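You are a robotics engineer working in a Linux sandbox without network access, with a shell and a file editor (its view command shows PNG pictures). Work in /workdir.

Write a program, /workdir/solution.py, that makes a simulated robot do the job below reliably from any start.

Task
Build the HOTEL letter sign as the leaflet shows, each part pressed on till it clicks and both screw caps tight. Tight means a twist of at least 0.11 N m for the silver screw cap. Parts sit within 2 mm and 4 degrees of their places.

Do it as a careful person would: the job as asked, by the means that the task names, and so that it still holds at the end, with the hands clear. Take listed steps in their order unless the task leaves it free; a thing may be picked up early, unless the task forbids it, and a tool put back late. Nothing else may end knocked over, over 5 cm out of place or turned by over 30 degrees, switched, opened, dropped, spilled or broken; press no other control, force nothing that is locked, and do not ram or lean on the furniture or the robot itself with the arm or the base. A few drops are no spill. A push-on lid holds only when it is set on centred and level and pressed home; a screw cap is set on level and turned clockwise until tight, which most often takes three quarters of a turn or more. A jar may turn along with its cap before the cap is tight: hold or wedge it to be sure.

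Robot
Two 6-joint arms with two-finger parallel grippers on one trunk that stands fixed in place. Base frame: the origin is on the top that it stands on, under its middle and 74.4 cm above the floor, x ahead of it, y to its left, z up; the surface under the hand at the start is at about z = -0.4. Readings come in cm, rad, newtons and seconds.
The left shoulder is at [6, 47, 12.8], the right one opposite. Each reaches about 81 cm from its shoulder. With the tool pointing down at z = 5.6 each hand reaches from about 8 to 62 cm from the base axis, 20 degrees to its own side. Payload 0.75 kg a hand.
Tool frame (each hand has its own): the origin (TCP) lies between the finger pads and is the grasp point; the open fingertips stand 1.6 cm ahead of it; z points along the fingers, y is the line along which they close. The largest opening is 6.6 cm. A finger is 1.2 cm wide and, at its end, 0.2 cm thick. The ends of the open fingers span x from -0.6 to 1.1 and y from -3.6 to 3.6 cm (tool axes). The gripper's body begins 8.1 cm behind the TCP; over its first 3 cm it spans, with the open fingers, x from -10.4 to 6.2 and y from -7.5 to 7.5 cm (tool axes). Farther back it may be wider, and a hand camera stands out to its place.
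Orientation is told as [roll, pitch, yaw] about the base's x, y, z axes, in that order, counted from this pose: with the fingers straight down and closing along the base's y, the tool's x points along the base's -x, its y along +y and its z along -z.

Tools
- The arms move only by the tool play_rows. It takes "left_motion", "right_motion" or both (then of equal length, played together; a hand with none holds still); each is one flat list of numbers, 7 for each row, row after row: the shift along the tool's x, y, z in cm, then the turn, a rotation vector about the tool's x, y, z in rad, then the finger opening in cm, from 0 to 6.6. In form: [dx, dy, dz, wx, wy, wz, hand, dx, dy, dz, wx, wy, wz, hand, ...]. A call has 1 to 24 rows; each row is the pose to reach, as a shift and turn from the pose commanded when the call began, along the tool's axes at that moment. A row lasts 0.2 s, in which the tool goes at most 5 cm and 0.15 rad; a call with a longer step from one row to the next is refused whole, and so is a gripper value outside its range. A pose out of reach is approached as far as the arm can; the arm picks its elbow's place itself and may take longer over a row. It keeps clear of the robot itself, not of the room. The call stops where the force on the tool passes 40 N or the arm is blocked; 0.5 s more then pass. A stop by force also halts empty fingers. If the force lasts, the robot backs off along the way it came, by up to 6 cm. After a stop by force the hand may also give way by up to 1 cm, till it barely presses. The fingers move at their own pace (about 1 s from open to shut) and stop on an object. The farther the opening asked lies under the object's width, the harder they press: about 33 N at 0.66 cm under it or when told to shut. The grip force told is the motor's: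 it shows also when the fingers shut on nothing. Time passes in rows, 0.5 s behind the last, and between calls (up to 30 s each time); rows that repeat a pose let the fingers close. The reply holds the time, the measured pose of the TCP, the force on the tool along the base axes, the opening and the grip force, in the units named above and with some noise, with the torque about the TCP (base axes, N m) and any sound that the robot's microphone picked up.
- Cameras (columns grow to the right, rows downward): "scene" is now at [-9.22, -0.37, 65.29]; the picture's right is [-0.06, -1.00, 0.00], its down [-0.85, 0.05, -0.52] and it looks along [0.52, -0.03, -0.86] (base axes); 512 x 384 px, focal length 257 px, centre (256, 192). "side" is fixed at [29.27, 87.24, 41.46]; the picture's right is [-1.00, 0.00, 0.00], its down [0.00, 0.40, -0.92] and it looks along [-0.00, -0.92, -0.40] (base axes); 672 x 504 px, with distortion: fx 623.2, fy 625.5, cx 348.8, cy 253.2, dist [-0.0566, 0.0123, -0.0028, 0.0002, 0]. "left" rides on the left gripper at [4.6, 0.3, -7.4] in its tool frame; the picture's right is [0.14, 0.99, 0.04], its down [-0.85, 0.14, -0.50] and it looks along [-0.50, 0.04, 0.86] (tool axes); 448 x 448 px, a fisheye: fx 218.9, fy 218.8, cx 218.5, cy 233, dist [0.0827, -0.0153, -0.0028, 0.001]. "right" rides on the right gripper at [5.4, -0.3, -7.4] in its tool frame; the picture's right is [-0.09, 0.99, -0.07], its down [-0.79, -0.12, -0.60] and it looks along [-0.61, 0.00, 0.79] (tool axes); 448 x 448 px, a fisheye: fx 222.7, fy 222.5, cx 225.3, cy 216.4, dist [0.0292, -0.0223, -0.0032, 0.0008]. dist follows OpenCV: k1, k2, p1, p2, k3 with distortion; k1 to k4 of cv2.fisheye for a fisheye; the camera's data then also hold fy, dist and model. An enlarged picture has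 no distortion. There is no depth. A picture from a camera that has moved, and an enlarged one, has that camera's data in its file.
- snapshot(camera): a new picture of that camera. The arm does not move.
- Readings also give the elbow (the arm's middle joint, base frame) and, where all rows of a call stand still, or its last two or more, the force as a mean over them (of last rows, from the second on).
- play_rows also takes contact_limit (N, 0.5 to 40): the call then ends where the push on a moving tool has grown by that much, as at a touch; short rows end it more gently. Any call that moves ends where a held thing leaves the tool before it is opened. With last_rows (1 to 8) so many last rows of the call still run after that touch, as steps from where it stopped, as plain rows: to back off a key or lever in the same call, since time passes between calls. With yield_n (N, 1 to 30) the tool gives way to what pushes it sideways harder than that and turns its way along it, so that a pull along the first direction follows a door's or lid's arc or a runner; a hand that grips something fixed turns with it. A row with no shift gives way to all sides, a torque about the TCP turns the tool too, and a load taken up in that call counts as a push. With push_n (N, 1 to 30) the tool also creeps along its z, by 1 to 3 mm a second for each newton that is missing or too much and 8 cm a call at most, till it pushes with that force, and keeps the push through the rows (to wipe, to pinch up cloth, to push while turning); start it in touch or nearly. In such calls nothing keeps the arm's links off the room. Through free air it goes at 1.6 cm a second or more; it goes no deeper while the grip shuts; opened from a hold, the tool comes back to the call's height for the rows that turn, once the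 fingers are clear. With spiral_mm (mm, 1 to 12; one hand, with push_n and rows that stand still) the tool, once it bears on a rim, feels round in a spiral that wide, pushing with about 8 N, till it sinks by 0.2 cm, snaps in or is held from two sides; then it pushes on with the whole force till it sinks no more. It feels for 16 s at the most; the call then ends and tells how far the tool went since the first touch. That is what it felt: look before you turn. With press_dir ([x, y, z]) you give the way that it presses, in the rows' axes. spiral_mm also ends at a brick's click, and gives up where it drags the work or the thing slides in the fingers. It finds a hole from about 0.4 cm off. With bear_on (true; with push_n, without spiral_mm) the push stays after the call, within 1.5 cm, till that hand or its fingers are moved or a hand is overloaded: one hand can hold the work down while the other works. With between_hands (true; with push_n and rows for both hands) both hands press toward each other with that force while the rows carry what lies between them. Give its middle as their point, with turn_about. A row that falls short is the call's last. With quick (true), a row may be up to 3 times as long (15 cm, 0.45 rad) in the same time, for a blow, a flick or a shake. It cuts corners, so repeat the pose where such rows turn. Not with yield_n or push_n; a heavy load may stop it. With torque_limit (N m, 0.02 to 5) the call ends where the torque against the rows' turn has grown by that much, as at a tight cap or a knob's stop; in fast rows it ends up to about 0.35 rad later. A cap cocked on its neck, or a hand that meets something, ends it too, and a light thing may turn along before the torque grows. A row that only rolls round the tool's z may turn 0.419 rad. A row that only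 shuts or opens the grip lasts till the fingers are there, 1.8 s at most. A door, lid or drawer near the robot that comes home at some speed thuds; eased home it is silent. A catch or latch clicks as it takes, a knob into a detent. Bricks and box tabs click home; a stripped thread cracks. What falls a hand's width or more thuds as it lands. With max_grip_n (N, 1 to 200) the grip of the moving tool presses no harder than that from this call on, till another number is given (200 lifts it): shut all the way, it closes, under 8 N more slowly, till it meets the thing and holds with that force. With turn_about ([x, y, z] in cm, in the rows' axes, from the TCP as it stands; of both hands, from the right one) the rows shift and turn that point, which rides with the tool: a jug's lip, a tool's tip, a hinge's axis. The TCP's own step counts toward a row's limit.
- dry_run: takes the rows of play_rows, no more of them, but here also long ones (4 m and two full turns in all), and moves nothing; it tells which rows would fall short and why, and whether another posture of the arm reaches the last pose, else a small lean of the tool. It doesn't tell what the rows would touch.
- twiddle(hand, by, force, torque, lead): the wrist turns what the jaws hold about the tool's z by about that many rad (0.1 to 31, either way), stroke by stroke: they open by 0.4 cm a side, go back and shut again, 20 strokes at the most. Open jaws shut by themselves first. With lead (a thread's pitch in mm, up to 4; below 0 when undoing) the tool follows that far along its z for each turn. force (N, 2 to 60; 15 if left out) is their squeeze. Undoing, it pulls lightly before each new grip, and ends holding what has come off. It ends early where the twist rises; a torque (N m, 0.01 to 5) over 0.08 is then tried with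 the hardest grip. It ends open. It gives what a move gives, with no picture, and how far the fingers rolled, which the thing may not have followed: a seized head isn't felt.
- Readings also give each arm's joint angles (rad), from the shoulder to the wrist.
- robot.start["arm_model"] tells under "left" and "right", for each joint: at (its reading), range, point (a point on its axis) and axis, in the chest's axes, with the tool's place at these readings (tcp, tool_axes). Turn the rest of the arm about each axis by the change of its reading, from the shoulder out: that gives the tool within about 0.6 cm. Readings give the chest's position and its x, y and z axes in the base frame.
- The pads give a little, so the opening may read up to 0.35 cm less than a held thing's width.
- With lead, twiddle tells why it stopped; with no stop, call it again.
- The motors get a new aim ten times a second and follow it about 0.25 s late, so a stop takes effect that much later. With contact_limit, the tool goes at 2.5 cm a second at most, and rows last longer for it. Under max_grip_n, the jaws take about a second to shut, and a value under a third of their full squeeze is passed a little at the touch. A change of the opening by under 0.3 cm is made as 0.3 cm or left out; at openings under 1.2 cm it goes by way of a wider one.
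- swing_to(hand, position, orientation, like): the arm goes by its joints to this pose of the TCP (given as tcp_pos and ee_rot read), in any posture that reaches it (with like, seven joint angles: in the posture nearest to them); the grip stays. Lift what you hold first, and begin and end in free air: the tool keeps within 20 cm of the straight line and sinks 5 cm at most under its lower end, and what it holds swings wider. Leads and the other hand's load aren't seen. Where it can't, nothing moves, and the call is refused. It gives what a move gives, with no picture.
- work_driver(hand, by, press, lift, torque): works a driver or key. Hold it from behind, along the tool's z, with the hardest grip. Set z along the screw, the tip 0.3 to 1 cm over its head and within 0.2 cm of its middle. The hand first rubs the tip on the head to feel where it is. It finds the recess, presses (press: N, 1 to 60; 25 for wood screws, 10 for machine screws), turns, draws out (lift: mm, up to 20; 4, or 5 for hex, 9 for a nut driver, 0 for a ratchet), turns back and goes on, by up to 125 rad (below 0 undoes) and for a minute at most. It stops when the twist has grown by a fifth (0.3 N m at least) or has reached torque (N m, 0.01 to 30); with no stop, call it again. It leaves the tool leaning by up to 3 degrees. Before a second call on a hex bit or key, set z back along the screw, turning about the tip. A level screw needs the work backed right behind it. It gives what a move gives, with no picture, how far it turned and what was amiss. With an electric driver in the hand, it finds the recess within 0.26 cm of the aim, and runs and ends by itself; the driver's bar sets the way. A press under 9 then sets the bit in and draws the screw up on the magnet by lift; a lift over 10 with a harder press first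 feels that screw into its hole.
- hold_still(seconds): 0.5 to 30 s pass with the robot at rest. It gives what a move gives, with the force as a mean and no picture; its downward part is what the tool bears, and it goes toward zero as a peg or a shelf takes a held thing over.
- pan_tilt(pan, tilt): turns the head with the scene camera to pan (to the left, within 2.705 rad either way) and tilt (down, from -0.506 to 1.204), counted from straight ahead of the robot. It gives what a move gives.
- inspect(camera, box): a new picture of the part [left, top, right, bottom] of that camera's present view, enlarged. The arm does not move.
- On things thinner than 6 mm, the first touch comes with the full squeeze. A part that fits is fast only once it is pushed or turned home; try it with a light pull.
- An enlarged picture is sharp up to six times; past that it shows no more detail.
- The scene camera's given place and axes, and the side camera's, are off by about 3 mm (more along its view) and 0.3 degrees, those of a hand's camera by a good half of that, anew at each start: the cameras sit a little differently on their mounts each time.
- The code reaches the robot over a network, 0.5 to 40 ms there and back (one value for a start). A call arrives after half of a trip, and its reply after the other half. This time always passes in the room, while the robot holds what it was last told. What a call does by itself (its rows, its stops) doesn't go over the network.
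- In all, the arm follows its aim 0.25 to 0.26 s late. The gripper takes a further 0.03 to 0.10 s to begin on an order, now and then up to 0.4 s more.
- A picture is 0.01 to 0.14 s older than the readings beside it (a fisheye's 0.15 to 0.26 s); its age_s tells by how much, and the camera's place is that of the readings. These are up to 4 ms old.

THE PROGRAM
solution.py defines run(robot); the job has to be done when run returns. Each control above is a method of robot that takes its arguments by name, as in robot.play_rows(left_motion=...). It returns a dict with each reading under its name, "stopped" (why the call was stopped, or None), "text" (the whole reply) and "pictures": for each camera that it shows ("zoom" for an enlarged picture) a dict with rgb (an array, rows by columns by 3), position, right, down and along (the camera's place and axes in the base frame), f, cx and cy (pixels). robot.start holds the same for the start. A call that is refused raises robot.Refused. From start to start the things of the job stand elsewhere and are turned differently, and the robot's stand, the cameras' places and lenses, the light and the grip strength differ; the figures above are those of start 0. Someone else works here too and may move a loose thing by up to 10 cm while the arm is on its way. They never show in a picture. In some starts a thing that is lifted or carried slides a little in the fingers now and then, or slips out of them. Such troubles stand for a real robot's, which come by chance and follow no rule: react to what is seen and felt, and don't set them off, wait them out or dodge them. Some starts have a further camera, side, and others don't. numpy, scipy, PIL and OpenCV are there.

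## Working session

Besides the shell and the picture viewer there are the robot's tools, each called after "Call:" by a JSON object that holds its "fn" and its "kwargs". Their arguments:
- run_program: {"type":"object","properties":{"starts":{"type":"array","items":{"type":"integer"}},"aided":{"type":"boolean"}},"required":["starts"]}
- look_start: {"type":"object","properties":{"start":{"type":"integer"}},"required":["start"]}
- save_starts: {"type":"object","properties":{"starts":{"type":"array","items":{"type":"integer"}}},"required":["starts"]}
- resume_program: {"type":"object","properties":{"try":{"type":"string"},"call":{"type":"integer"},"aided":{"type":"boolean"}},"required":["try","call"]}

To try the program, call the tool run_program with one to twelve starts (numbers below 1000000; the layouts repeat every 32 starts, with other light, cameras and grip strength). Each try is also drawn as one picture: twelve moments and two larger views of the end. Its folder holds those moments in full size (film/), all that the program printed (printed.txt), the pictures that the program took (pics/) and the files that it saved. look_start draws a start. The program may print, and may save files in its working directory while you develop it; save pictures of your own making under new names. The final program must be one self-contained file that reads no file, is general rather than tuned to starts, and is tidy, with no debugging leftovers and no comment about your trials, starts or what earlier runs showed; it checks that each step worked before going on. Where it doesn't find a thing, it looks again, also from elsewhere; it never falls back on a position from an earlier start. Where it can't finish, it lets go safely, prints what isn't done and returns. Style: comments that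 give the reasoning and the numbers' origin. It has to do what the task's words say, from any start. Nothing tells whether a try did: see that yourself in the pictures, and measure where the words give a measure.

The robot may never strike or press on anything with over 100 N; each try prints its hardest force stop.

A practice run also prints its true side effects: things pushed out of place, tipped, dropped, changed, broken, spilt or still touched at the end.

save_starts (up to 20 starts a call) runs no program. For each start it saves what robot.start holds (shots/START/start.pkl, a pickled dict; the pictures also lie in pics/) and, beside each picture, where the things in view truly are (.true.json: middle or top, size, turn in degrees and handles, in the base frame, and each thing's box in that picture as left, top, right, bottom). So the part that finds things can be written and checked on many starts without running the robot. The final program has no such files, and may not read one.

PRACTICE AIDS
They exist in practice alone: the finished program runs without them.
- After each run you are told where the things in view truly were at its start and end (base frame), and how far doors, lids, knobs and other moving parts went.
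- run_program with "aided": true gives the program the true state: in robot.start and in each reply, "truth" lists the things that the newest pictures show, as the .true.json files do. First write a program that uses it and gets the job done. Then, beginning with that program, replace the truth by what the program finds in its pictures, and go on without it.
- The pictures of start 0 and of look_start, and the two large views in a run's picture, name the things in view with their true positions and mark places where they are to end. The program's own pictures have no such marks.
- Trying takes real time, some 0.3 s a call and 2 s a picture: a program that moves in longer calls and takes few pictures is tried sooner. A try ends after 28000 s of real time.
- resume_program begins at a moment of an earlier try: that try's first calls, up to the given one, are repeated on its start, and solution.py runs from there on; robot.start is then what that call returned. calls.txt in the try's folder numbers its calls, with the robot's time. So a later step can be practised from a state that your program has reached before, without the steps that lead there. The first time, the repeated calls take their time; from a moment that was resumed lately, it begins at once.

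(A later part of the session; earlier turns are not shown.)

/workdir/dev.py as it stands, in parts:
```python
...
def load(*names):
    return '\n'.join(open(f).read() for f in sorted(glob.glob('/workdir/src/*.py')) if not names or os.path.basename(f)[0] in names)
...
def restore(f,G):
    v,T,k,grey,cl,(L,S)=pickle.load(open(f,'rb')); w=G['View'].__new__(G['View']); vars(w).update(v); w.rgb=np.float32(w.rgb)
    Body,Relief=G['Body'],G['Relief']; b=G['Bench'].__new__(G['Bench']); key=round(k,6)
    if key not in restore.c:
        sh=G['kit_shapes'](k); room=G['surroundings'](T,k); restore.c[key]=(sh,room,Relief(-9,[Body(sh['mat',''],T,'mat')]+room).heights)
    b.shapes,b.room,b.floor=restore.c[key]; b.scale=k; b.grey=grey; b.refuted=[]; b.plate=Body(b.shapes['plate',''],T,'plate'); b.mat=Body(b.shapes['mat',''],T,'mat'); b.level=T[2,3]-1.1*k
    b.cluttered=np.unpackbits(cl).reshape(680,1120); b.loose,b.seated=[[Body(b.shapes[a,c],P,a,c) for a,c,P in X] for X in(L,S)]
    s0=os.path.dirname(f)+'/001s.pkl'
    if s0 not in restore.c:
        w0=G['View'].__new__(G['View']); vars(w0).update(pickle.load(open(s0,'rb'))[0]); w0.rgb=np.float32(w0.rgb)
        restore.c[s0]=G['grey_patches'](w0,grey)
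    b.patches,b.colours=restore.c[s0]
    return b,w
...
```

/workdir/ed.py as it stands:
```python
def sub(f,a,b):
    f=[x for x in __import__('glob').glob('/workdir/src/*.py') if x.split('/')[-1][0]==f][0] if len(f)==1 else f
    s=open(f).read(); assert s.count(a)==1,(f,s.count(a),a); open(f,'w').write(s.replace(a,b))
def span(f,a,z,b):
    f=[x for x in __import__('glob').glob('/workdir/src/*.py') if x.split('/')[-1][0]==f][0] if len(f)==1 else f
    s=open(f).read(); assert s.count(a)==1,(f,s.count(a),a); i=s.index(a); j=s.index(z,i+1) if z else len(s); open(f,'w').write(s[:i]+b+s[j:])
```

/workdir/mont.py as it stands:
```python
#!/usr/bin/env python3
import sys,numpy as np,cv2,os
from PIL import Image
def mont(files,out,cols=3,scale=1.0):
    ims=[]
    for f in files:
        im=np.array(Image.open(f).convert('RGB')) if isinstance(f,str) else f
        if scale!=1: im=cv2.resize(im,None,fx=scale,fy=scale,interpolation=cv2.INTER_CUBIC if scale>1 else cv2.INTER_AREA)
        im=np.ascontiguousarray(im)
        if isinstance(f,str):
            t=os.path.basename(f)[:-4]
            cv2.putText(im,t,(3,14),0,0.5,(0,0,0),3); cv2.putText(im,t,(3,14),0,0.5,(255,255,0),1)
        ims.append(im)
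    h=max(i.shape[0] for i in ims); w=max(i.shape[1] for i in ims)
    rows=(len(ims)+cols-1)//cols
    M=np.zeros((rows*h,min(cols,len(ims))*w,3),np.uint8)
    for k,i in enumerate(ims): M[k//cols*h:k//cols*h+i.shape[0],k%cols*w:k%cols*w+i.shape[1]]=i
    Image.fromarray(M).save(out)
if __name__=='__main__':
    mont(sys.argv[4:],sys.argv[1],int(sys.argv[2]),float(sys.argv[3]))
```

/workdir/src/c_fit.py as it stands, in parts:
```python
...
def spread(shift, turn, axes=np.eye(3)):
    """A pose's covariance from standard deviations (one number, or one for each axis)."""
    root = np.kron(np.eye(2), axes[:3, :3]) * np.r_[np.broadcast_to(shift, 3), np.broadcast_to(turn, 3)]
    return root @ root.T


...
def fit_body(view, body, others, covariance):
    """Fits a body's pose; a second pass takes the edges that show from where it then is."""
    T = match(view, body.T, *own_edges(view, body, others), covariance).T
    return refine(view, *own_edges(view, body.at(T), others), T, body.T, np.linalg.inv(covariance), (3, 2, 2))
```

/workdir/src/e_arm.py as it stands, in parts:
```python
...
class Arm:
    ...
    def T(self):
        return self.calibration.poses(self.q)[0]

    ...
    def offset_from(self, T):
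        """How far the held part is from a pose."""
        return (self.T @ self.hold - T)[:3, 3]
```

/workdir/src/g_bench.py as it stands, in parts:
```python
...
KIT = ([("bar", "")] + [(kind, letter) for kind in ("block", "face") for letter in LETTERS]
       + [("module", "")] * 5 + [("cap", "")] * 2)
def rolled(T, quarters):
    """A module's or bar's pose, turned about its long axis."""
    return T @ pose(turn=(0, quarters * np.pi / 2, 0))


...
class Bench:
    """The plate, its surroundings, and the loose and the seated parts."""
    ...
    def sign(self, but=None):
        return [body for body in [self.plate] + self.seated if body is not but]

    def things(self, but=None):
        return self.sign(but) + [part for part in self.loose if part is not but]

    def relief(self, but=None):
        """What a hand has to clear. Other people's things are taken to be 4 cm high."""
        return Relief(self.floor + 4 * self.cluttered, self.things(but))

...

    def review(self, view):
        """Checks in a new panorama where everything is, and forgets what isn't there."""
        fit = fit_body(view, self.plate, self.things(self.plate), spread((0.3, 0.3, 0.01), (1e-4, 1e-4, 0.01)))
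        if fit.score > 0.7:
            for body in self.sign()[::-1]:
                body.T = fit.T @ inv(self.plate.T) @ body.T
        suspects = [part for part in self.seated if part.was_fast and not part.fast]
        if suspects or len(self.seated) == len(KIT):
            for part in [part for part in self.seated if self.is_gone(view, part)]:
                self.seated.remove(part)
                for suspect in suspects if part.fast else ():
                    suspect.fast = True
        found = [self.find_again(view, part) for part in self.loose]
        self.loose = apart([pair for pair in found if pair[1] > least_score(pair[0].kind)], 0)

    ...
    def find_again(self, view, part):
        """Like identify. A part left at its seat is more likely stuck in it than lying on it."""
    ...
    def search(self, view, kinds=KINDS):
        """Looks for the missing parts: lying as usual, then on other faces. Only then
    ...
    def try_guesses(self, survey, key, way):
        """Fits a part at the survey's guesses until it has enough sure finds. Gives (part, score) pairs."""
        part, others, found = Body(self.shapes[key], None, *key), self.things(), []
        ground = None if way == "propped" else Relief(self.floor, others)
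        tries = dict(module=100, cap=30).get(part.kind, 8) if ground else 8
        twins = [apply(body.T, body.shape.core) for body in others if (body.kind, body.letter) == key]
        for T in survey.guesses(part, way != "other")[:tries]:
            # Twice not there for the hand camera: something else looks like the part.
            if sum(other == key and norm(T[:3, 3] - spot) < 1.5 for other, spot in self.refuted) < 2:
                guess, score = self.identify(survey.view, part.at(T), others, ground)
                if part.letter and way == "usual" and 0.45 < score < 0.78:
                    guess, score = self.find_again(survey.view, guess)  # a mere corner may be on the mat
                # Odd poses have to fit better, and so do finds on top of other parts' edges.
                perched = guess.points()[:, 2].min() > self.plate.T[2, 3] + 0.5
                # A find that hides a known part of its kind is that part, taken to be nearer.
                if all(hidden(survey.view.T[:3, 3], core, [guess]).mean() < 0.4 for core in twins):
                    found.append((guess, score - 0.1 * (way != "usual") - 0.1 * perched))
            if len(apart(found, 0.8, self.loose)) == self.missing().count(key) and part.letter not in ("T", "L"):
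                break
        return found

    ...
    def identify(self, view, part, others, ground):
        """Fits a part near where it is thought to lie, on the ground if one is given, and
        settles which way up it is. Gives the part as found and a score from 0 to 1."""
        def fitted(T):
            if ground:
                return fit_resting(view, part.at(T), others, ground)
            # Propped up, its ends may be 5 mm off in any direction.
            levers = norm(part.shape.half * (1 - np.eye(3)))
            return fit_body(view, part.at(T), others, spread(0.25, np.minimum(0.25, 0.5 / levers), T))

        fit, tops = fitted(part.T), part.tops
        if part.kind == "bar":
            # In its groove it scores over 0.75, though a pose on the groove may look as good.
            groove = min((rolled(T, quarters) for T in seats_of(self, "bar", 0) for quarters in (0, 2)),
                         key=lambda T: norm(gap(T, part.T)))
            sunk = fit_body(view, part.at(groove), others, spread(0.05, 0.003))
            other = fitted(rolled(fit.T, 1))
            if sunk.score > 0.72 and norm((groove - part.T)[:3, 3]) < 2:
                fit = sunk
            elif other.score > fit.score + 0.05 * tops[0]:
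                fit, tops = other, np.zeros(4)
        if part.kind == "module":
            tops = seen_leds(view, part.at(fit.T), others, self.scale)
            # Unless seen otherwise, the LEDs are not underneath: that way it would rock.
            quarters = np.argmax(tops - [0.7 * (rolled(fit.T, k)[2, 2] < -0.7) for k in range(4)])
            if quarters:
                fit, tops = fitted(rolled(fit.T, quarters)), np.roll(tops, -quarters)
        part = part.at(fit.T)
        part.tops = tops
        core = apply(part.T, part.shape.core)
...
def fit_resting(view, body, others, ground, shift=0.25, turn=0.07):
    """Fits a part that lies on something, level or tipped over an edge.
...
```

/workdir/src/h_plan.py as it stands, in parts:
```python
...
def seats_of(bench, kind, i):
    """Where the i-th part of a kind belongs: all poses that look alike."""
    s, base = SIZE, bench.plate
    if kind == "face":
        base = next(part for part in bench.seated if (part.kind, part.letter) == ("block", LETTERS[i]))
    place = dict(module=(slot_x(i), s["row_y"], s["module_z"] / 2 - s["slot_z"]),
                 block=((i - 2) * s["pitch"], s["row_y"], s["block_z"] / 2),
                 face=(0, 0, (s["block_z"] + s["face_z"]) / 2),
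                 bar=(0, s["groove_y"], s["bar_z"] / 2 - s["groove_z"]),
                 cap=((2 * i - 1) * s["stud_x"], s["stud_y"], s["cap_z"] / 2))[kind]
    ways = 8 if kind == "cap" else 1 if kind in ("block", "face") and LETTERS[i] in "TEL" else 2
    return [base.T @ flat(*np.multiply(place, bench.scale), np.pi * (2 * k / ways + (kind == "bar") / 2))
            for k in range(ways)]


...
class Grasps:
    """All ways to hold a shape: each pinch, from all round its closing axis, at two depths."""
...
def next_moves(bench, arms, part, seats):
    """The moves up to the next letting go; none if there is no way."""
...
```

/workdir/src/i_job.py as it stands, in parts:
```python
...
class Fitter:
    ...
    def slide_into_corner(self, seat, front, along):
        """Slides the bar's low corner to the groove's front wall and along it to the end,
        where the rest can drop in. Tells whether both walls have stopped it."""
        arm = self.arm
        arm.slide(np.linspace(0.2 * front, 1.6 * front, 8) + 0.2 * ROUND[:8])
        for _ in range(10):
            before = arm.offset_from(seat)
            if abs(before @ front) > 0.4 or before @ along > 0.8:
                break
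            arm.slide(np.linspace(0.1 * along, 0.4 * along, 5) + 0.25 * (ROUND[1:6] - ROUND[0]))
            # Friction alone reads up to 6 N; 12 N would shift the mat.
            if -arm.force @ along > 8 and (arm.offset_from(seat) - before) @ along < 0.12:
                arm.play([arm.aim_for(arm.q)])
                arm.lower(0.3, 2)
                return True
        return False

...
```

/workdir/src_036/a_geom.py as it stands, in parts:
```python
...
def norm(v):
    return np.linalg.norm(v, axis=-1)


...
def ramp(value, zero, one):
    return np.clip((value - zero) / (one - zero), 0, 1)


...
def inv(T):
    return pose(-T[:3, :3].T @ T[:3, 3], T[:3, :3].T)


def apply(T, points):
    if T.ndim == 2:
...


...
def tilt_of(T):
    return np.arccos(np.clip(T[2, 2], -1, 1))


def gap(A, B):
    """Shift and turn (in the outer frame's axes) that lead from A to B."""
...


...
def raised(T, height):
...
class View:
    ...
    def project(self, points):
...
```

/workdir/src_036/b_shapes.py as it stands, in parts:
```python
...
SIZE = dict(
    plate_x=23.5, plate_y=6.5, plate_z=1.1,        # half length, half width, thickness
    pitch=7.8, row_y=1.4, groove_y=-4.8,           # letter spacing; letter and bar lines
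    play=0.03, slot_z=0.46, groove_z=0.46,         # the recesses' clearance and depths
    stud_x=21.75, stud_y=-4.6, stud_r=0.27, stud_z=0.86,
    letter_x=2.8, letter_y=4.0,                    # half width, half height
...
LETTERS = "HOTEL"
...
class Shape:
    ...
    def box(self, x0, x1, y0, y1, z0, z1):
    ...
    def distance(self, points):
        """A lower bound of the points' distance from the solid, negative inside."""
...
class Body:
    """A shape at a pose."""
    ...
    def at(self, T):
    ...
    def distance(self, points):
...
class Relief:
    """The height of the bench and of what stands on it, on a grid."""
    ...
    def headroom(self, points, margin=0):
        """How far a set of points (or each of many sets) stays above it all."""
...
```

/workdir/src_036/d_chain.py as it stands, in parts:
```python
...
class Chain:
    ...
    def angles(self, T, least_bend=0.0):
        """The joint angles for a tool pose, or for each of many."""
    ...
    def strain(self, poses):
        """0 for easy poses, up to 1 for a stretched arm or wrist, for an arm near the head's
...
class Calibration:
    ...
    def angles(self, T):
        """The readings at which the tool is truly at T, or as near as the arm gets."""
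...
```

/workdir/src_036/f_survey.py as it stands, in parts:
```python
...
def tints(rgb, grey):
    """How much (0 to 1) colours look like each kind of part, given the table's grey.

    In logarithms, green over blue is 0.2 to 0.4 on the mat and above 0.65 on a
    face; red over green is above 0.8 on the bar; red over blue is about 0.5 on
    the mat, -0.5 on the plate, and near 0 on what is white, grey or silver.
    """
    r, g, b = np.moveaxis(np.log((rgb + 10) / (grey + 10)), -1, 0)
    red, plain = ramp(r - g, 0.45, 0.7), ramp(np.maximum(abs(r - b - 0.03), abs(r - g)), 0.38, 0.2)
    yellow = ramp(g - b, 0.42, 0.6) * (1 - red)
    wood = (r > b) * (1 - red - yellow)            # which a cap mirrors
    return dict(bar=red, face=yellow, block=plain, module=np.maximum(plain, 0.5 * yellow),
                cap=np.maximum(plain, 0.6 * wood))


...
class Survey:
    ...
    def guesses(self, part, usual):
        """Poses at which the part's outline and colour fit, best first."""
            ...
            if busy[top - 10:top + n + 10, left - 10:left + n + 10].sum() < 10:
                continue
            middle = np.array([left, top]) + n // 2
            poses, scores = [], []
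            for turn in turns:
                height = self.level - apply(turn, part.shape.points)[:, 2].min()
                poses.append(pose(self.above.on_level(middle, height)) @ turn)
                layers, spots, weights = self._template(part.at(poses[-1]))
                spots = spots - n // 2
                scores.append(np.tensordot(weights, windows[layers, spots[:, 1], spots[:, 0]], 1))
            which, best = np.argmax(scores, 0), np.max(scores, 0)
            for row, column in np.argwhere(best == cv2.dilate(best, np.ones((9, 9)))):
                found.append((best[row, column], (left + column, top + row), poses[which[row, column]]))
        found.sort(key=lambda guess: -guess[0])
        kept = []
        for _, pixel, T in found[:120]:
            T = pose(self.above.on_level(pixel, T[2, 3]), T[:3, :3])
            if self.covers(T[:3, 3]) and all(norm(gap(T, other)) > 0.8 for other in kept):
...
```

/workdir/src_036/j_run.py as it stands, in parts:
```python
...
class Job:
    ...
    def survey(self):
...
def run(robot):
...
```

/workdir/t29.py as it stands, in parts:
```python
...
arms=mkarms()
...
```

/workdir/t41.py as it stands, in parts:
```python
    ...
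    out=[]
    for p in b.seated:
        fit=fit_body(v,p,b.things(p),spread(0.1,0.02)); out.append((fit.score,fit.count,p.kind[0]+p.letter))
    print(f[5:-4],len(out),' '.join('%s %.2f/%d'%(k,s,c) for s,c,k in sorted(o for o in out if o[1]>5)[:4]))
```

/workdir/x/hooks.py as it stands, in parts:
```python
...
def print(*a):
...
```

```bash
cd /workdir && cp -r src src_043 && python3 - <<'E'
from ed import *
sub('g','''            for body in self.sign()[::-1]:
                body.T = fit.T @ inv(self.plate.T) @ body.T
''','''            for part in self.seated:
                part.T = fit.T @ inv(self.plate.T) @ part.T
            self.plate.T = fit.T
''')
sub('i','''        for _ in range(10):
            before = arm.offset_from(seat)''','''        for stroke in range(10):
            before = arm.offset_from(seat)''')
sub('i','''            # Friction alone reads up to 6 N; 12 N would shift the mat.
            if -arm.force @ along > 8 and''','''            # Friction alone reads up to 6 N, more as it breaks away; 12 N would shift the mat.
            if stroke and -arm.force @ along > 8 and''')
E
cat t54.py; grep -n "class Relief" -A48 src/b_shapes.py; grep -n "class Body" -A32 src/b_shapes.py
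```

```text
# Monte Carlo: parts moved by up to 10 cm; how often is there no grasp?
from dev import *
import dev,types,sys
exec(load(*'abcdefgh'))
np.set_printoptions(precision=1,suppress=True,linewidth=200)
s=pickle.load(open('shots/0/start.pkl','rb'))
arms=[types.SimpleNamespace(name=n,shunned=[],chain=Chain(s['arm_model'][n],np.array(s['chest position']))) for n in('left','right')]
L={}
for r in sorted(glob.glob('runs/03[1-46]_*')+glob.glob('runs/041_*')): L[int(r.split('start')[1])%32]=r
rng=np.random.default_rng(1); N=collections.Counter(); bad=[]
for k in sorted(L)[int(sys.argv[1])::2]:
    b,v=dev.restore(L[k]+'/001s.pkl',globals()); dev.restore.c.clear()
    bare=Relief(b.floor+4*b.cluttered,b.sign())
    for p in b.loose:
        rel=b.relief(p); G=Grasps(p.shape,p.kind,p.letter,b.scale)
        for i in range(12):
            a,d=rng.uniform(0,6.28),rng.uniform(4,10)*(i>0)
            T=moved(levelled(p.T),np.r_[d*np.cos(a),d*np.sin(a),0,0,0,rng.uniform(-.4,.4)]) if i else p.T
            pts=apply(T,p.shape.points); h=rel.under(pts,.25)
            if i:
                if np.ptp(h)>1 or h.max()>b.level+.3: continue
                T=raised(T,-rel.headroom(pts))
            ok=np.isfinite(G.costs(T,rel,arms)).any(); ok2=ok or np.isfinite(G.costs(T,bare,arms)).any()
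            N[i>0,'free' if ok else 'hemmed' if ok2 else 'none']+=1
            if not ok2: bad.append((L[k],i,p.kind,p.letter,T,apply(inv(b.plate.T),T[:3,3]),np.isfinite(G.costs(T,Relief(h.min(),[]),arms)).any()))
    Grasps.cache_clear()
print(N); pickle.dump(bad,open('v/bad%s.pkl'%sys.argv[1],'wb'))
270:class Relief:
271-    """The height of the bench and of what stands on it, on a grid."""
272-
273-    CELL, CORNER, CELLS = 0.125, np.array([-10, -70]), np.array([680, 1120])
274-
275-    def __init__(self, heights, bodies):
276-        self.heights = np.array(np.broadcast_to(heights, self.CELLS), np.float32)
277-        self.widened = {0: self.heights}
278-        for body in bodies:
279-            xs, ys = self._cells(apply(body.T, body.shape.corners))
280-            for x in range(xs.min(), xs.max() + 1, 20):
281-                patch = np.s_[x:min(x + 20, xs.max() + 1), ys.min():ys.max() + 1]
282-                tops = 40 - 50 * body.entry(self.points(40, patch), -50 * UP)
283-                self.heights[patch] = np.maximum(self.heights[patch], tops)
284-
285-    @classmethod
286-    def points(cls, z, patch=np.s_[:680, :1120]):
287-        x, y = np.mgrid[patch] * cls.CELL + cls.CORNER[:, None, None]
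288-        return np.dstack([x, y, np.full_like(x, z)])
289-
290-    def _cells(self, points):
291-        return tuple(np.clip(((points[..., k] - self.CORNER[k]) / self.CELL + 0.5).astype(int),
292-                             0, self.CELLS[k] - 1) for k in (0, 1))
293-
294-    def under(self, points, margin=0):
295-        """The greatest height within the margin of each point."""
296-        if margin not in self.widened:
297-            n = round(margin / self.CELL)
298-            disc = np.uint8(np.hypot(*np.mgrid[-n:n + 1, -n:n + 1]) < n + 0.3)
299-            self.widened[margin] = cv2.dilate(self.heights, disc)
300-        return self.widened[margin][self._cells(points)]
301-
302-    def headroom(self, points, margin=0):
303-        """How far a set of points (or each of many sets) stays above it all."""
304-        return (points[..., 2] - self.under(points, margin)).min(-1)
241:class Body:
242-    """A shape at a pose."""
243-
244-    def __init__(self, shape, T, kind="", letter=""):
245-        self.shape, self.T, self.kind, self.letter = shape, T, kind, letter
246-        # For the four long faces of a module or bar, from its z on: known
247-        # to be the top (1), known not to be (-1), or not known (0).
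248-        self.tops = np.zeros(4)
249-        self.seat = None                           # the number of the seat that it was put into
250-        self.fast, self.doubts = False, 0          # clicked or tight there; vain attempts at that
251-        self.bottomed = False                      # the last press found it all the way down
252-        self.twists = []                           # the torques read while a cap was turned
253-        self.was_fast = False                      # until something nearby was heard to come loose
254-
255-    def at(self, T):
256-        twin = copy.copy(self)
257-        twin.T = T
258-        return twin
259-
260-    def points(self):
261-        return apply(self.T, self.shape.points)
262-
263-    def distance(self, points):
264-        return self.shape.distance(apply(inv(self.T), points))
265-
266-    def entry(self, starts, rays):
267-        return self.shape.entry(apply(inv(self.T), starts), rays @ self.T[:3, :3])
268-
269-
270-class Relief:
271-    """The height of the bench and of what stands on it, on a grid."""
272-
273-    CELL, CORNER, CELLS = 0.125, np.array([-10, -70]), np.array([680, 1120])
```

```bash
cd /workdir && (time (python3 t54.py 0 & python3 t54.py 1; wait)) 2>&1 | grep -v "^$\|user\|sys"; python3 - <<'E'
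import pickle,numpy as np,collections
B=pickle.load(open('v/bad0.pkl','rb'))+pickle.load(open('v/bad1.pkl','rb'))
print(collections.Counter((b[2],bool(b[-1])) for b in B))
print(' | '.join('%s%s %d,%d'%(b[2][:2],b[3],*b[4][:2,3]) for b in B[::3]))
E
cat runs/0[34]*/log.txt | grep -c "calibrated left"; for r in runs/0[34]*/log.txt; do grep -m1 -c "isn't where it was\|just been moved" $r; done | sort | uniq -c
```

```text
Counter({(True, 'free'): 1167, (False, 'free'): 288, (True, 'hemmed'): 3, (True, 'none'): 2})
Counter({(True, 'free'): 1140, (False, 'free'): 288, (True, 'none'): 5, (True, 'hemmed'): 4})
real	2m7.823s
Counter({('cap', False): 5, ('module', True): 1, ('cap', True): 1})
ca 12,38 | ca 11,39 | ca 7,38
86
     54 0
     32 1
```

```bash
cd /workdir && cat > t58.py <<'E'
from t29 import *
import t29,sys
b,v=dev.restore('runs/043_start143/065s.pkl',vars(t29))
p=[p for p in b.loose if p.kind=='block'][0]
G=Grasps(p.shape,p.kind,p.letter,b.scale); rel=b.relief(p); tools=p.T@G.poses
a=arms[0]; st=a.chain.strain(tools); lean=np.degrees(np.arccos(-tools[:,2,2].clip(-1,1))); ok=np.isfinite(st)&(lean<69)
e=rel.headroom(apply(p.T,G.ends),.125); R=[rel.headroom(apply(p.T,G.rest),m) for m in (1.25,.5,0)]
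leaf,wall=[np.array([b.room[k].distance(apply(p.T,np.vstack([r,en]))).min() for r,en in zip(G.rest,G.ends)]) for k in (2,1)]
print(np.c_[lean,G.widths,G.offsets,st,e,R[0],R[1],R[2],leaf,wall][ok&(e>0)])
print(apply(inv(b.plate.T),p.T[:3,3]),SIZE['leaflet_x']*b.scale,SIZE['leaflet_y'],SIZE['leaflet_lean'])
print(np.c_[lean,G.widths,G.offsets,leaf,wall,a.chain.angles(tools)][(e>.2)&(leaf>0)&(wall>0)&(lean<69)])
E
python3 t58.py; python3 mont.py v/a.png 2 1 $(ls runs/043_start143/film/* | tail -2); ls runs/043_start143/film
```

```text
[[ 29.97   1.62   0.67   0.33   0.72 -25.86 -10.    -9.11  -2.76   1.02]
 [ 29.97   1.62   0.67   0.31   1.2  -13.43  -9.08  -8.2   -2.71   1.29]
 [ 19.97   1.62   0.67   0.02   0.8  -27.59 -27.59 -22.89  -2.83  -1.5 ]
 [ 19.97   1.62   0.67   0.02   1.31 -27.08 -26.37 -22.38  -2.83  -1.31]
 [ 19.97   1.62   0.67   0.11   1.31 -15.12  -9.91  -9.02  -2.75   2.67]
 [  9.97   1.62   0.67   0.01   0.88 -29.06 -29.06 -24.71  -2.96  -3.8 ]
 [  9.97   1.62   0.67   0.01   1.42 -28.52 -28.52 -24.17  -3.15  -3.71]
 [ 29.97   1.62   3.08   0.43   0.72 -25.87 -10.09   4.97   0.21   0.54]
 [ 29.97   1.62   3.08   0.42   1.19 -25.39  -9.17   5.44   0.26   0.81]
 [ 19.97   1.62   3.08   0.01   0.79 -27.6  -27.6  -27.6   -0.04  -1.98]
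 [ 19.97   1.62   3.08   0.01   1.31 -27.08 -27.08 -22.38  -0.01  -1.79]
 [  9.97   1.62   3.08   0.01   0.21 -29.07 -29.07 -29.07  -0.29  -4.28]
 [  9.97   1.62   3.08   0.01   1.41 -28.53 -28.53 -28.53  -0.27  -4.18]]
[-25.35  38.31  -0.8 ] 20.616793774068668 27.4 0.52
[[29.97  1.62  3.08  0.21  0.54 -0.39  0.78  1.32  0.28  0.56 -0.5 ]
 [29.97  1.62  3.08  0.26  0.81 -0.39  0.76  1.33  0.28  0.56 -0.5 ]
 [19.97  1.62  3.08  0.22  2.19 -0.38  0.83  1.17  0.13  0.82  2.78]]
00_0s.png
01_43s.png
02_83s.png
03_111s.png
04_162s.png
05_206s.png
06_289s.png
07_361s.png
08_478s.png
09_544s.png
10_645s.png
11_688s.png
```

View /workdir/v/a.png

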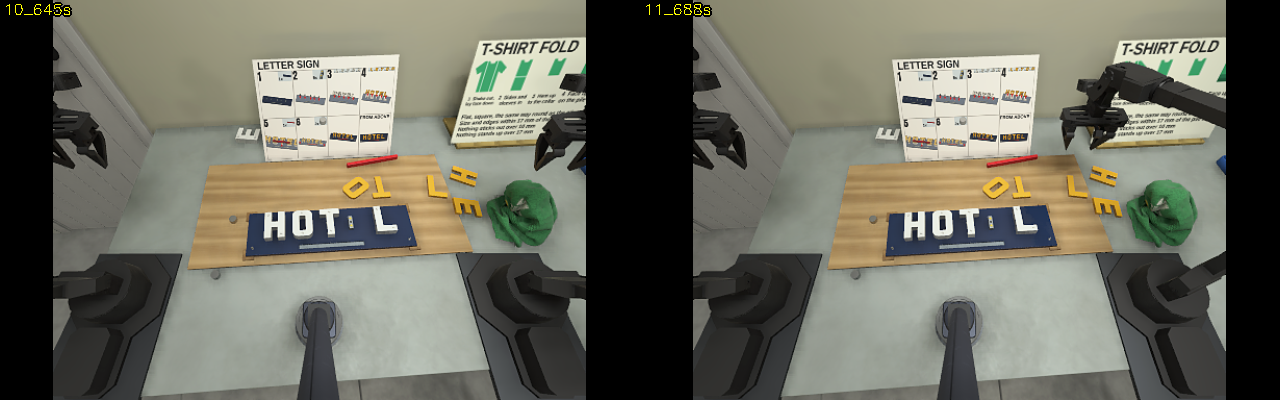

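```bash
cd /workdir && python3 - <<'E'
from ed import *
sub('f','''                spots = spots - n // 2
''','''                spots = np.clip(spots - n // 2, 0, np.subtract(tint.shape[::-1], n))
''')
sub('h','''        base = next(part for part in bench.seated if (part.kind, part.letter) == ("block", LETTERS[i]))
''','''        base = next((part for part in bench.seated if (part.kind, part.seat) == ("block", i)), None)
''')
sub('h','''            for k in range(ways)]
''','''            for k in range(ways) if base]
''')
sub('g','''    def review(self, view):''','''    def free_seats(self, part):
        """The poses in which a part might stick in the sign, after a vain try or a fall."""
        taken = [other.seat for other in self.seated if other.kind == part.kind]
        numbers = [LETTERS.index(part.letter)] if part.letter else range(KIT.count((part.kind, "")))
        seats = [T for i in numbers if i not in taken for T in seats_of(self, part.kind, i)]
        return seats + [rolled(T, 2) for T in seats if part.kind == "bar"]

    def review(self, view):''')
sub('g','''        for T in survey.guesses(part, way != "other")[:tries]:''','''        for T in survey.guesses(part, way != "other")[:tries] + self.free_seats(part) * (way == "usual"):''')
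span('g','''        if part.kind == "bar":
            # In its groove''','''                fit, tops = other, np.zeros(4)
''','''        seats = [T for T in self.free_seats(part) if norm((T - part.T)[:3, 3]) < 2]
        if seats:
            seat = raised(min(seats, key=lambda T: norm(gap(T, part.T))), 0.1)
            sunk = fit_body(view, part.at(seat), others, spread((0.05, 0.1, 0.1), (0.015, 0.003, 0.003), seat))
        # In its seat a part scores over 0.75, though a pose on top of the seat may look as good.
        if seats and sunk.score > 0.72:
            fit = sunk
        elif part.kind == "bar":
            other = fitted(rolled(fit.T, 1))
            if other.score > fit.score + 0.05 * tops[0]:
                fit, tops = other, np.zeros(4)
''')
E
cat ed.py; sed -n '/def identify/,/return part, fit/p' src/g_bench.py | sed -n 10,32p
```

```text
def sub(f,a,b):
    f=[x for x in __import__('glob').glob('/workdir/src/*.py') if x.split('/')[-1][0]==f][0] if len(f)==1 else f
    s=open(f).read(); assert s.count(a)==1,(f,s.count(a),a); open(f,'w').write(s.replace(a,b))
def span(f,a,z,b):
    f=[x for x in __import__('glob').glob('/workdir/src/*.py') if x.split('/')[-1][0]==f][0] if len(f)==1 else f
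    s=open(f).read(); assert s.count(a)==1,(f,s.count(a),a); i=s.index(a); j=s.index(z,i+1) if z else len(s); open(f,'w').write(s[:i]+b+s[j:])

        fit, tops = fitted(part.T), part.tops
        seats = [T for T in self.free_seats(part) if norm((T - part.T)[:3, 3]) < 2]
        if seats:
            seat = raised(min(seats, key=lambda T: norm(gap(T, part.T))), 0.1)
            sunk = fit_body(view, part.at(seat), others, spread((0.05, 0.1, 0.1), (0.015, 0.003, 0.003), seat))
        # In its seat a part scores over 0.75, though a pose on top of the seat may look as good.
        if seats and sunk.score > 0.72:
            fit = sunk
        elif part.kind == "bar":
            other = fitted(rolled(fit.T, 1))
            if other.score > fit.score + 0.05 * tops[0]:
                fit, tops = other, np.zeros(4)
                fit, tops = other, np.zeros(4)
        if part.kind == "module":
            tops = seen_leds(view, part.at(fit.T), others, self.scale)
            # Unless seen otherwise, the LEDs are not underneath: that way it would rock.
            quarters = np.argmax(tops - [0.7 * (rolled(fit.T, k)[2, 2] < -0.7) for k in range(4)])
            if quarters:
                fit, tops = fitted(rolled(fit.T, quarters)), np.roll(tops, -quarters)
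        part = part.at(fit.T)
        part.tops = tops
        core = apply(part.T, part.shape.core)
```

```bash
cd /workdir && python3 - <<'E'
from ed import *
sub('g','''                fit, tops = other, np.zeros(4)
                fit, tops = other, np.zeros(4)
''','''                fit, tops = other, np.zeros(4)
''')
sub('dev.py',"    s0=os.path.dirname(f)","""    for p in b.seated:
        x=G['apply'](G['inv'](T),p.T[:3,3])[0]; p.fast=True; p.seat=0 if p.kind=='bar' else int(x>0) if p.kind=='cap' else int(round(x/7.8/k))+2
    s0=os.path.dirname(f)""")
E
cat > t59.py <<'E'
from t29 import *
import t29,sys
fb=t29.fit_body; S=[]
def spy(*a):
    f=fb(*a); S.append(f); return f
t29.fit_body=spy
for f,kind in [('150/039s','module'),('150/052s','module'),('150/050','module'),('151/123s','bar'),('151/142s','bar'),('151/141','bar')]+[('151/'+os.path.basename(x)[:-4],'bar') for x in sorted(glob.glob('runs/043_start151/[12]??.pkl')) if int(x[-7:-4])>141][:16]:
    b,v=dev.restore('runs/043_start%s.pkl'%f,vars(t29)); b.loose=[p for p in b.loose if p.kind!=kind]
    p=Body(b.shapes[kind,''],None,kind,''); r=[]
    for T in b.free_seats(p)[::2 if kind=='module' else 4]:
        g,s=b.identify(v,p.at(T),b.things(),Relief(b.floor,b.things()))
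        seat=raised(T,.1); k=fb(v,p.at(seat),b.things(),spread((0.05, 0.1, 0.1), (0.015, 0.003, 0.003), seat))
        k2=fb(v,p.at(seat),b.things(),spread((0.1, 0.15, 0.1), (0.02, 0.1, 0.01), seat))
        r.append('%.2f %s | %.2f | %.2f %s'%(s,gap(np.eye(4),inv(T)@g.T),k.score,k2.score,gap(np.eye(4),inv(T)@k2.T)))
    print(f,*r)
E
python3 t59.py | sed -E 's/ +/ /g; s/([[ -])0\./\1./g'
```

```text
150/039s .77 [-.25 -.68 .38 . 1.57 -. ] | .41 | .59 [-.07 -.04 .07 . -.06 -. ] .63 [-.7 -.28 .44 -. -. .09] | .49 | .53 [ .03 -. .11 -. .03 . ]
150/052s .65 [-.69 -.27 .44 . . .08] | .52 | .54 [ .02 .01 .1 -. .04 . ]
150/050 .82 [ .03 .11 -.66 . -1.57 . ] | .33 | .48 [ .16 -.07 .11 -. .18 -. ]
151/123s .28 [-.07 -.32 -.05 -.01 -. . ] | .93 | .94 [-.05 -.33 .01 -.01 -.07 .01]
151/142s .27 [-.08 -.32 -.05 -.01 -. . ] | .93 | .93 [-.05 -.32 .01 -.01 -.08 .01]
151/141 .62 [-.72 -.37 .23 . 1.57 -. ] | .51 | .98 [-.18 -.32 .18 -.03 -.21 -. ]
151/178 .84 [-.44 -.41 .22 -. 1.57 . ] | .64 | .91 [-.23 -.02 .27 -.04 -.19 -. ]
151/179 .57 [-.72 .24 .62 -.02 2.33 -.04] | .55 | .92 [-.15 -.01 .11 -.06 -.35 .01]
151/180 .94 [ .01 -.19 .64 -.05 -.34 .01] | .24 | .97 [-.11 -.24 .2 -.03 -.31 -. ]
151/181 .77 [-.74 -.31 1.02 .05 .5 .01] | .48 | .84 [-.27 -. .09 -. -.08 -.01]
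151/182 .19 [-.14 -.05 -.08 -.01 -. . ] | .85 | .85 [-.19 -.06 .03 -.01 .03 . ]
151/201 .47 [-.72 -.34 .22 . 1.57 -. ] | .57 | .93 [-.25 -.16 .08 . -.1 -.01]
151/202 .14 [-.13 -.01 -.11 -.01 -. . ] | .86 | .87 [-.23 -.3 .11 -.03 .04 -.01]
```

```bash
cd /workdir && sed -n '/^def plate_shape/,/^class Body/p' src/b_shapes.py | head -34; sed -n '/^class Fit/,/^def refine/p;/^def own_edges/,$p' src/c_fit.py; python3 - <<'E'
from t29 import *
import t29
ims=[]
for f,pt in (('150/052s',(31.1,-11.7,2)),('151/123s',(20.4,-.8,2))):
    b,v=dev.restore('runs/043_start%s.pkl'%f,vars(t29)); u=np.int32(v.project(np.array(pt))); w=50 if f<'151' else 170
    ims.append(cv2.resize(np.uint8(v.rgb[u[1]-w//2:u[1]+w//2,u[0]-w:u[0]+w]),(700,350),interpolation=cv2.INTER_CUBIC))
mont(ims,'v/a.png',2,1)
E
```

```text
def plate_shape():
    """The plate: origin in the middle of its top, x as one reads, y up the letters."""
    s, shape = SIZE, Shape(0.2)
    x, y, z = s["plate_x"], s["plate_y"], s["plate_z"]
    shape.wall(rectangle(0, 0, x, y), -z, 0)
    slots = [rectangle(slot_x(i), s["row_y"], s["module_x"] + s["play"], s["module_y"] + s["play"])
             for i in range(5)]
    groove = [rectangle(0, s["groove_y"], s["bar_y"] + s["play"], s["bar_x"] + s["play"])]
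    y0 = -y
    for recesses, depth in ((groove, s["groove_z"]), (slots, s["slot_z"])):
        x0, low, high = -x, recesses[0][0][1], recesses[0][2][1]
        shape.box(-x, x, y0, low, -z, 0)
        for recess in recesses:
            shape.wall(recess[::-1], -depth, 0, foot=INNER)
            shape.box(x0, recess[0][0], low, high, -z, 0)
            x0 = recess[1][0]
        shape.box(x0, x, low, high, -z, 0)
        y0 = high
    shape.box(-x, x, y0, y, -z, 0)
    for side in (-1, 1):
        x, y, r = side * s["stud_x"], s["stud_y"], s["stud_r"]
        shape.wall(circle(x, y, r, 12), 0, s["stud_z"])
        shape.box(x - r * 0.7, x + r * 0.7, y - r * 0.7, y + r * 0.7, 0, s["stud_z"])
    return shape


def mat_shape():
    """The wooden mat with the plate's four corner stops, in the plate's frame."""
    s, shape = SIZE, Shape(0.3)
    x, front, back, top = s["mat_x"], s["mat_front"], s["mat_back"], -s["plate_z"]
    shape.wall([(-x, front), (x, front), (x, back), (-x, back)], top - s["mat_z"], top)
    shape.box(-x, x, front, back, top - s["mat_z"], top)
    for x, y in rectangle(0, 0, s["plate_x"] - 0.6, s["plate_y"] - 0.6):
        shape.box(x - 1.7, x + 1.7, y - 1.7, y + 1.7, top, -0.3)
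class Fit:
    """A pose, its inverse covariance, and how well edges (by their directions) agree with it:
    the number of points that do, their share, and their share in the worst direction."""

    def __init__(self, T, information, along, agreement):
        self.T, self.information, self.count = T, information, agreement.sum()
        self.score = self.count / max(len(agreement), 1)
        weights = (along @ np.transpose(circle(0, 0, 1))) ** 4
        self.worst = ((agreement @ weights + 0.2) / (weights.sum(0) + 0.2)).min()


def refine(view, points, tangents, T, prior, stiffness, reaches=(5, 4, 3, 2, 2, 2)):
def own_edges(view, body, others):
    """A body's visible edges in its own frame."""
    points, tangents = visible_edges(view, [body], others)
    return apply(inv(body.T), points), tangents @ body.T[:3, :3]


def fit_body(view, body, others, covariance):
    """Fits a body's pose; a second pass takes the edges that show from where it then is."""
    T = match(view, body.T, *own_edges(view, body, others), covariance).T
    return refine(view, *own_edges(view, body.at(T), others), T, body.T, np.linalg.inv(covariance), (3, 2, 2))
```

View /workdir/v/a.png

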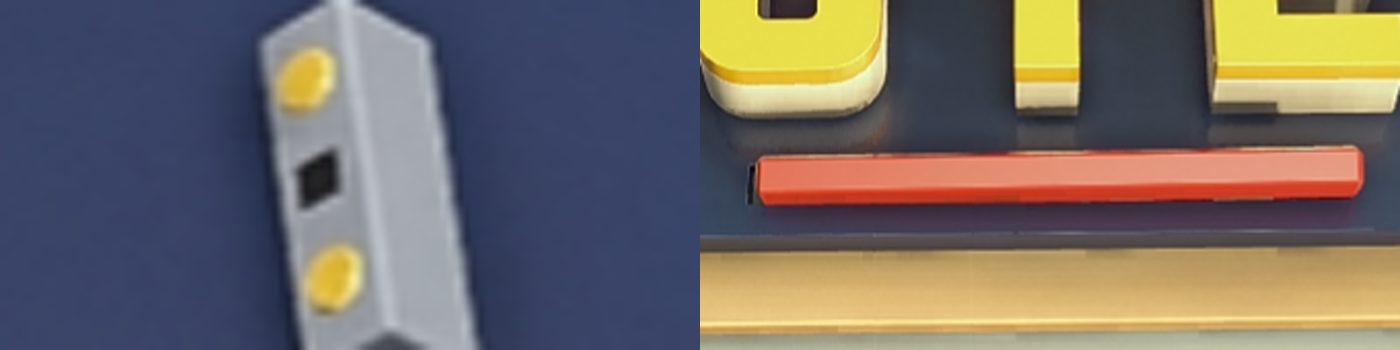

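```bash
cd /workdir && python3 - <<'E'
from ed import *
sub('b','''        shape.box(x0, x, low, high, -z, 0)
''','''        shape.box(x0, x, low, high, -z, 0).box(-x, x, low, high, -z, -depth)
''')
span('g','''        seats = [T for i in numbers if''','''    def review''','''        # A module may also lie on one edge in its slot.
        rolls = dict(module=(0, 0.5, 1.5, 2, 2.5, 3.5), bar=(0, 2)).get(part.kind, (0,))
        return [rolled(T, quarters) for i in numbers if i not in taken
                for T in seats_of(self, part.kind, i) for quarters in rolls]

''')
span('g','''        def fitted(T):''','''        if part.kind == "module":
            tops = seen''','''        seats = [raised(T, 0.1) for T in self.free_seats(part) if norm((T - part.T)[:3, 3]) < 2]

        def fitted(T):
            if ground:
                fit = fit_resting(view, part.at(T), others, ground)
            else:
                # Propped up, its ends may be 5 mm off in any direction.
                levers = norm(part.shape.half * (1 - np.eye(3)))
                fit = fit_body(view, part.at(T), others, spread(0.25, np.minimum(0.25, 0.5 / levers), T))
            for seat in sorted(seats, key=lambda seat: norm(gap(seat, T)))[:1]:
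                roll = 0.1 if part.kind == "module" else 0.02
                sunk = fit_body(view, part.at(seat), others, spread((0.15, 0.15, 0.1), (0.02, roll, 0.01), seat))
                # In its seat a part scores over 0.75, though a pose on top of the seat may look as good.
                if sunk.score > max(0.72, fit.score - 0.12):
                    return sunk
            return fit

        fit, tops = fitted(part.T), part.tops
        if part.kind == "bar":
            other = fitted(rolled(fit.T, 1))
            if other.score > fit.score + 0.05 * tops[0]:
                fit, tops = other, np.zeros(4)
''')
sub('f','''    face; red over green is above 0.8 on the bar; red over blue is about 0.5 on
    the mat, -0.5 on the plate, and near 0 on what is white, grey or silver.''','''    face; red over green exceeds that by 0.4 on the bar, even under glare; red over
    blue is about 0.5 on the mat, -0.5 on the plate, and near 0 on white, grey or silver.''')
sub('f','''    red, plain = ramp(r - g, 0.45, 0.7), ramp(np.maximum(abs(r - b - 0.03), abs(r - g)), 0.38, 0.2)
''','''    red = ramp(r - g - np.clip(g - b, 0, 0.25), 0.2, 0.45)
    plain = ramp(np.maximum(abs(r - b - 0.03), abs(r - g)), 0.38, 0.2)
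''')
E
cat > t59.py <<'E'
from t29 import *
import t29,sys,time
for f,kind in [('150/039s','module'),('150/052s','module'),('151/123s','bar'),('151/142s','bar')]:
    b,v=dev.restore('runs/043_start%s.pkl'%f,vars(t29)); b.loose=[p for p in b.loose if p.kind!=kind]; t=time.time()
    b.search(v); print(f,'%.0fs'%(time.time()-t),[(p.T[:3,3],np.degrees(tilt_of(p.T)).round(),p.tops) for p in b.loose if p.kind==kind])
    for p in b.loose:
        if p.kind==kind and b.plate.distance(p.T[:3,3])<2:
            globals()[kind]=p
            i=[i for i in range(5) if i not in [s.seat for s in b.seated if s.kind==kind]][-1*(kind=='module')]
            print([(m.arm.name,m.width,m.last,m.target[:3,3],m.cost) for m in next_moves(b,arms,p,seats_of(b,kind,i))])
for f,p in [('150/050',module),('151/141',bar)]+[('151/'+os.path.basename(x)[:-4],bar) for x in sorted(glob.glob('runs/043_start151/[123]??.pkl')) if int(x[-7:-4])>141][:14]:
    b,v=dev.restore('runs/043_start%s.pkl'%f,vars(t29)); b.loose=[q for q in b.loose if q.kind!=p.kind]
    g,s=b.find_again(v,p); print(f,'%.2f'%s,gap(np.eye(4),inv(p.T)@g.T))
E
python3 t59.py | sed -E 's/ +/ /g; s/([[ -])0\./\1./g; s/np.float64|array//g'
```

```text
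150/039s 3s [(([ 31.1 , -11.8 , 1.76]), (55.0), ([ 1., ., ., -1.])), (([51.24, 6.61, 1.05]), (90.0), ([ .81, -1. , . , . ]))]
[('right', (3.771076293592948), np.False_, ([16.33, 2.76, .7 ]), (3.380559963567907))]
150/052s 2s [(([ 31.04, -11.8 , 1.78]), (45.0), ([ 1., ., ., -1.]))]
[('right', (3.771076293592948), np.False_, ([15.27, 1.73, .3 ]), (3.2282863753618845))]
151/123s 1s [(([20.37, -1.1 , 1.91]), (2.0), ([., ., ., .]))]
[('left', (1.1707718961038291), np.True_, ([20.45, -.77, 1.89]), (2.8545482340932793))]
151/142s 1s [(([20.38, -1.1 , 1.9 ]), (2.0), ([., ., ., .]))]
[('left', (1.1707718961038291), np.True_, ([20.46, -.77, 1.88]), (2.8545872218928023))]
150/050 .76 [-.07 .04 .13 -. .03 -. ]
151/141 .90 [-.21 .05 .09 -.02 .03 -.01]
151/178 .96 [-.22 -.06 .39 .02 -.06 -. ]
151/179 .83 [-.24 -.06 .12 -.01 .03 -.01]
151/180 .95 [ .07 .06 .45 -.03 -.29 -. ]
151/181 .79 [-.24 .02 .09 -.02 .03 -.01]
151/182 .88 [-.12 .04 .07 -.01 -3.09 .04]
151/201 .85 [-.22 .19 .13 -.03 .03 -.01]
151/202 .87 [-.12 .03 .07 -.03 .05 -.01]
151/311 .83 [-.28 .4 .19 -.03 .02 -. ]
151/312 .83 [-.21 .2 .13 -.02 .03 -.01]
151/313 .85 [-. .21 .54 -.04 2. -.05]
151/314 .87 [-.31 .07 .05 -.03 .03 -.01]
151/315 .88 [-.22 -.07 .45 .01 .04 -.01]
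151/316 .80 [ .1 .35 .69 -.07 1.9 -.06]
151/317 .82 [-.12 -. .19 .01 2.02 -.02]
```

```bash
cd /workdir && cat t24.py
```

```text
from dev import *
import sys,time
exec(load(*'abcdefgh'))
np.set_printoptions(precision=1,suppress=True,linewidth=200)
st=pickle.load(open('shots/0/start.pkl','rb'))
class A: pass
arms=[]
for h in('left','right'):
    a=A(); a.name=h; a.shunned=[]; a.chain=Chain(st['arm_model'][h],np.array(st['chest position'])); arms.append(a)
for d in sorted(glob.glob('runs/%s_*'%sys.argv[2]))[int(sys.argv[1])::2]:
    b0,view=restore(d+'/001s.pkl',globals()); t=time.time()
    b=Bench(view,b0.plate.T,b0.scale); b.search(view); out=[]
    for p in b.loose:
        if min([9]+[norm((p.T-o.T)[:3,3]) for o in b0.loose if (o.kind,o.letter)==(p.kind,p.letter)])>.3: out.append((p.kind,p.letter,p.T[:3,3]))
    print(d[-2:],'%.0fs'%(time.time()-t),b.missing(),out,flush=True)
    for p in b.loose:
        if not np.isfinite(Grasps(p.shape,p.kind,p.letter,b.scale).costs(p.T,Relief(b.floor+4*b.cluttered,[b.plate]),arms).min()): print('  ungraspable',p.kind,p.letter,p.T[:3,3])
```

```bash
cd /workdir; time (python3 t24.py 0 '04[13]' > v/o0 & python3 t24.py 1 '04[13]' > v/o1; wait); cat v/o0 v/o1 | tr '\n' ';'
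```

```text
Still running in the background as job /tmp/bash_jobs.1000/a02a5e8a6d0d (pid 17704).
```

```bash
cd /workdir; cat /tmp/bash_jobs.1000/a02a5e8a6d0d/rc 2>/dev/null; cat v/o0 v/o1 | tr '\n' ';'; ps aux | grep t24 | head -3 | cut -c1-150; free -m | head -2
```

```text
agent    17739  0.0  0.0   4320  2660 ?        S    12:02   0:00 grep t24
               total        used        free      shared  buff/cache   available
Mem:            3984        1748        2073          13         458        2235
```

```bash
cd /workdir && kill -- -$(cat /tmp/bash_jobs.1000/a02a5e8a6d0d/pid); sleep 1; cat v/o0 v/o1 | grep -v "\[\] \[\]"; cat > t60.py <<'E'
from t29 import *
import t29,cProfile,pstats
b0,view=dev.restore('runs/043_start142/001s.pkl',vars(t29))
cProfile.run('b=Bench(view,b0.plate.T,b0.scale); b.search(view)','v/prof'); pstats.Stats('v/prof').sort_stats('cumtime').print_stats(14)
E
python3 t60.py | grep -v "^$" | cut -c1-110 | tail -16
```

```text
48 93s [] [('module', '', array([21.7, 14.3,  2.1]))]
   List reduced from 362 to 14 due to restriction <14>
   ncalls  tottime  percall  cumtime  percall filename:lineno(function)
        1    0.000    0.000   24.674   24.674 {built-in method builtins.exec}
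        1    0.001    0.001   24.674   24.674 <string>:1(<module>)
        2    0.001    0.000   23.540   11.770 <string>:1398(search)
       13    0.016    0.001   22.556    1.735 <string>:1421(try_guesses)
        1    0.001    0.001   21.576   21.576 <string>:1310(__init__)
       13    2.465    0.190   13.183    1.014 <string>:1235(guesses)
       74    0.003    0.000    7.065    0.095 <string>:1446(identify)
       75    0.001    0.000    6.969    0.093 <string>:1451(fitted)
      106    0.003    0.000    6.711    0.063 <string>:640(fit_body)
      106    0.036    0.000    6.195    0.058 <string>:593(match)
   183294    5.611    0.000    5.611    0.000 {method 'reduce' of 'numpy.ufunc' objects}
       13    0.000    0.000    4.820    0.371 <string>:1384(find_again)
       62    0.007    0.000    4.147    0.067 <string>:1526(fit_resting)
     2082    0.002    0.000    4.124    0.002 <string>:431(distance)
```

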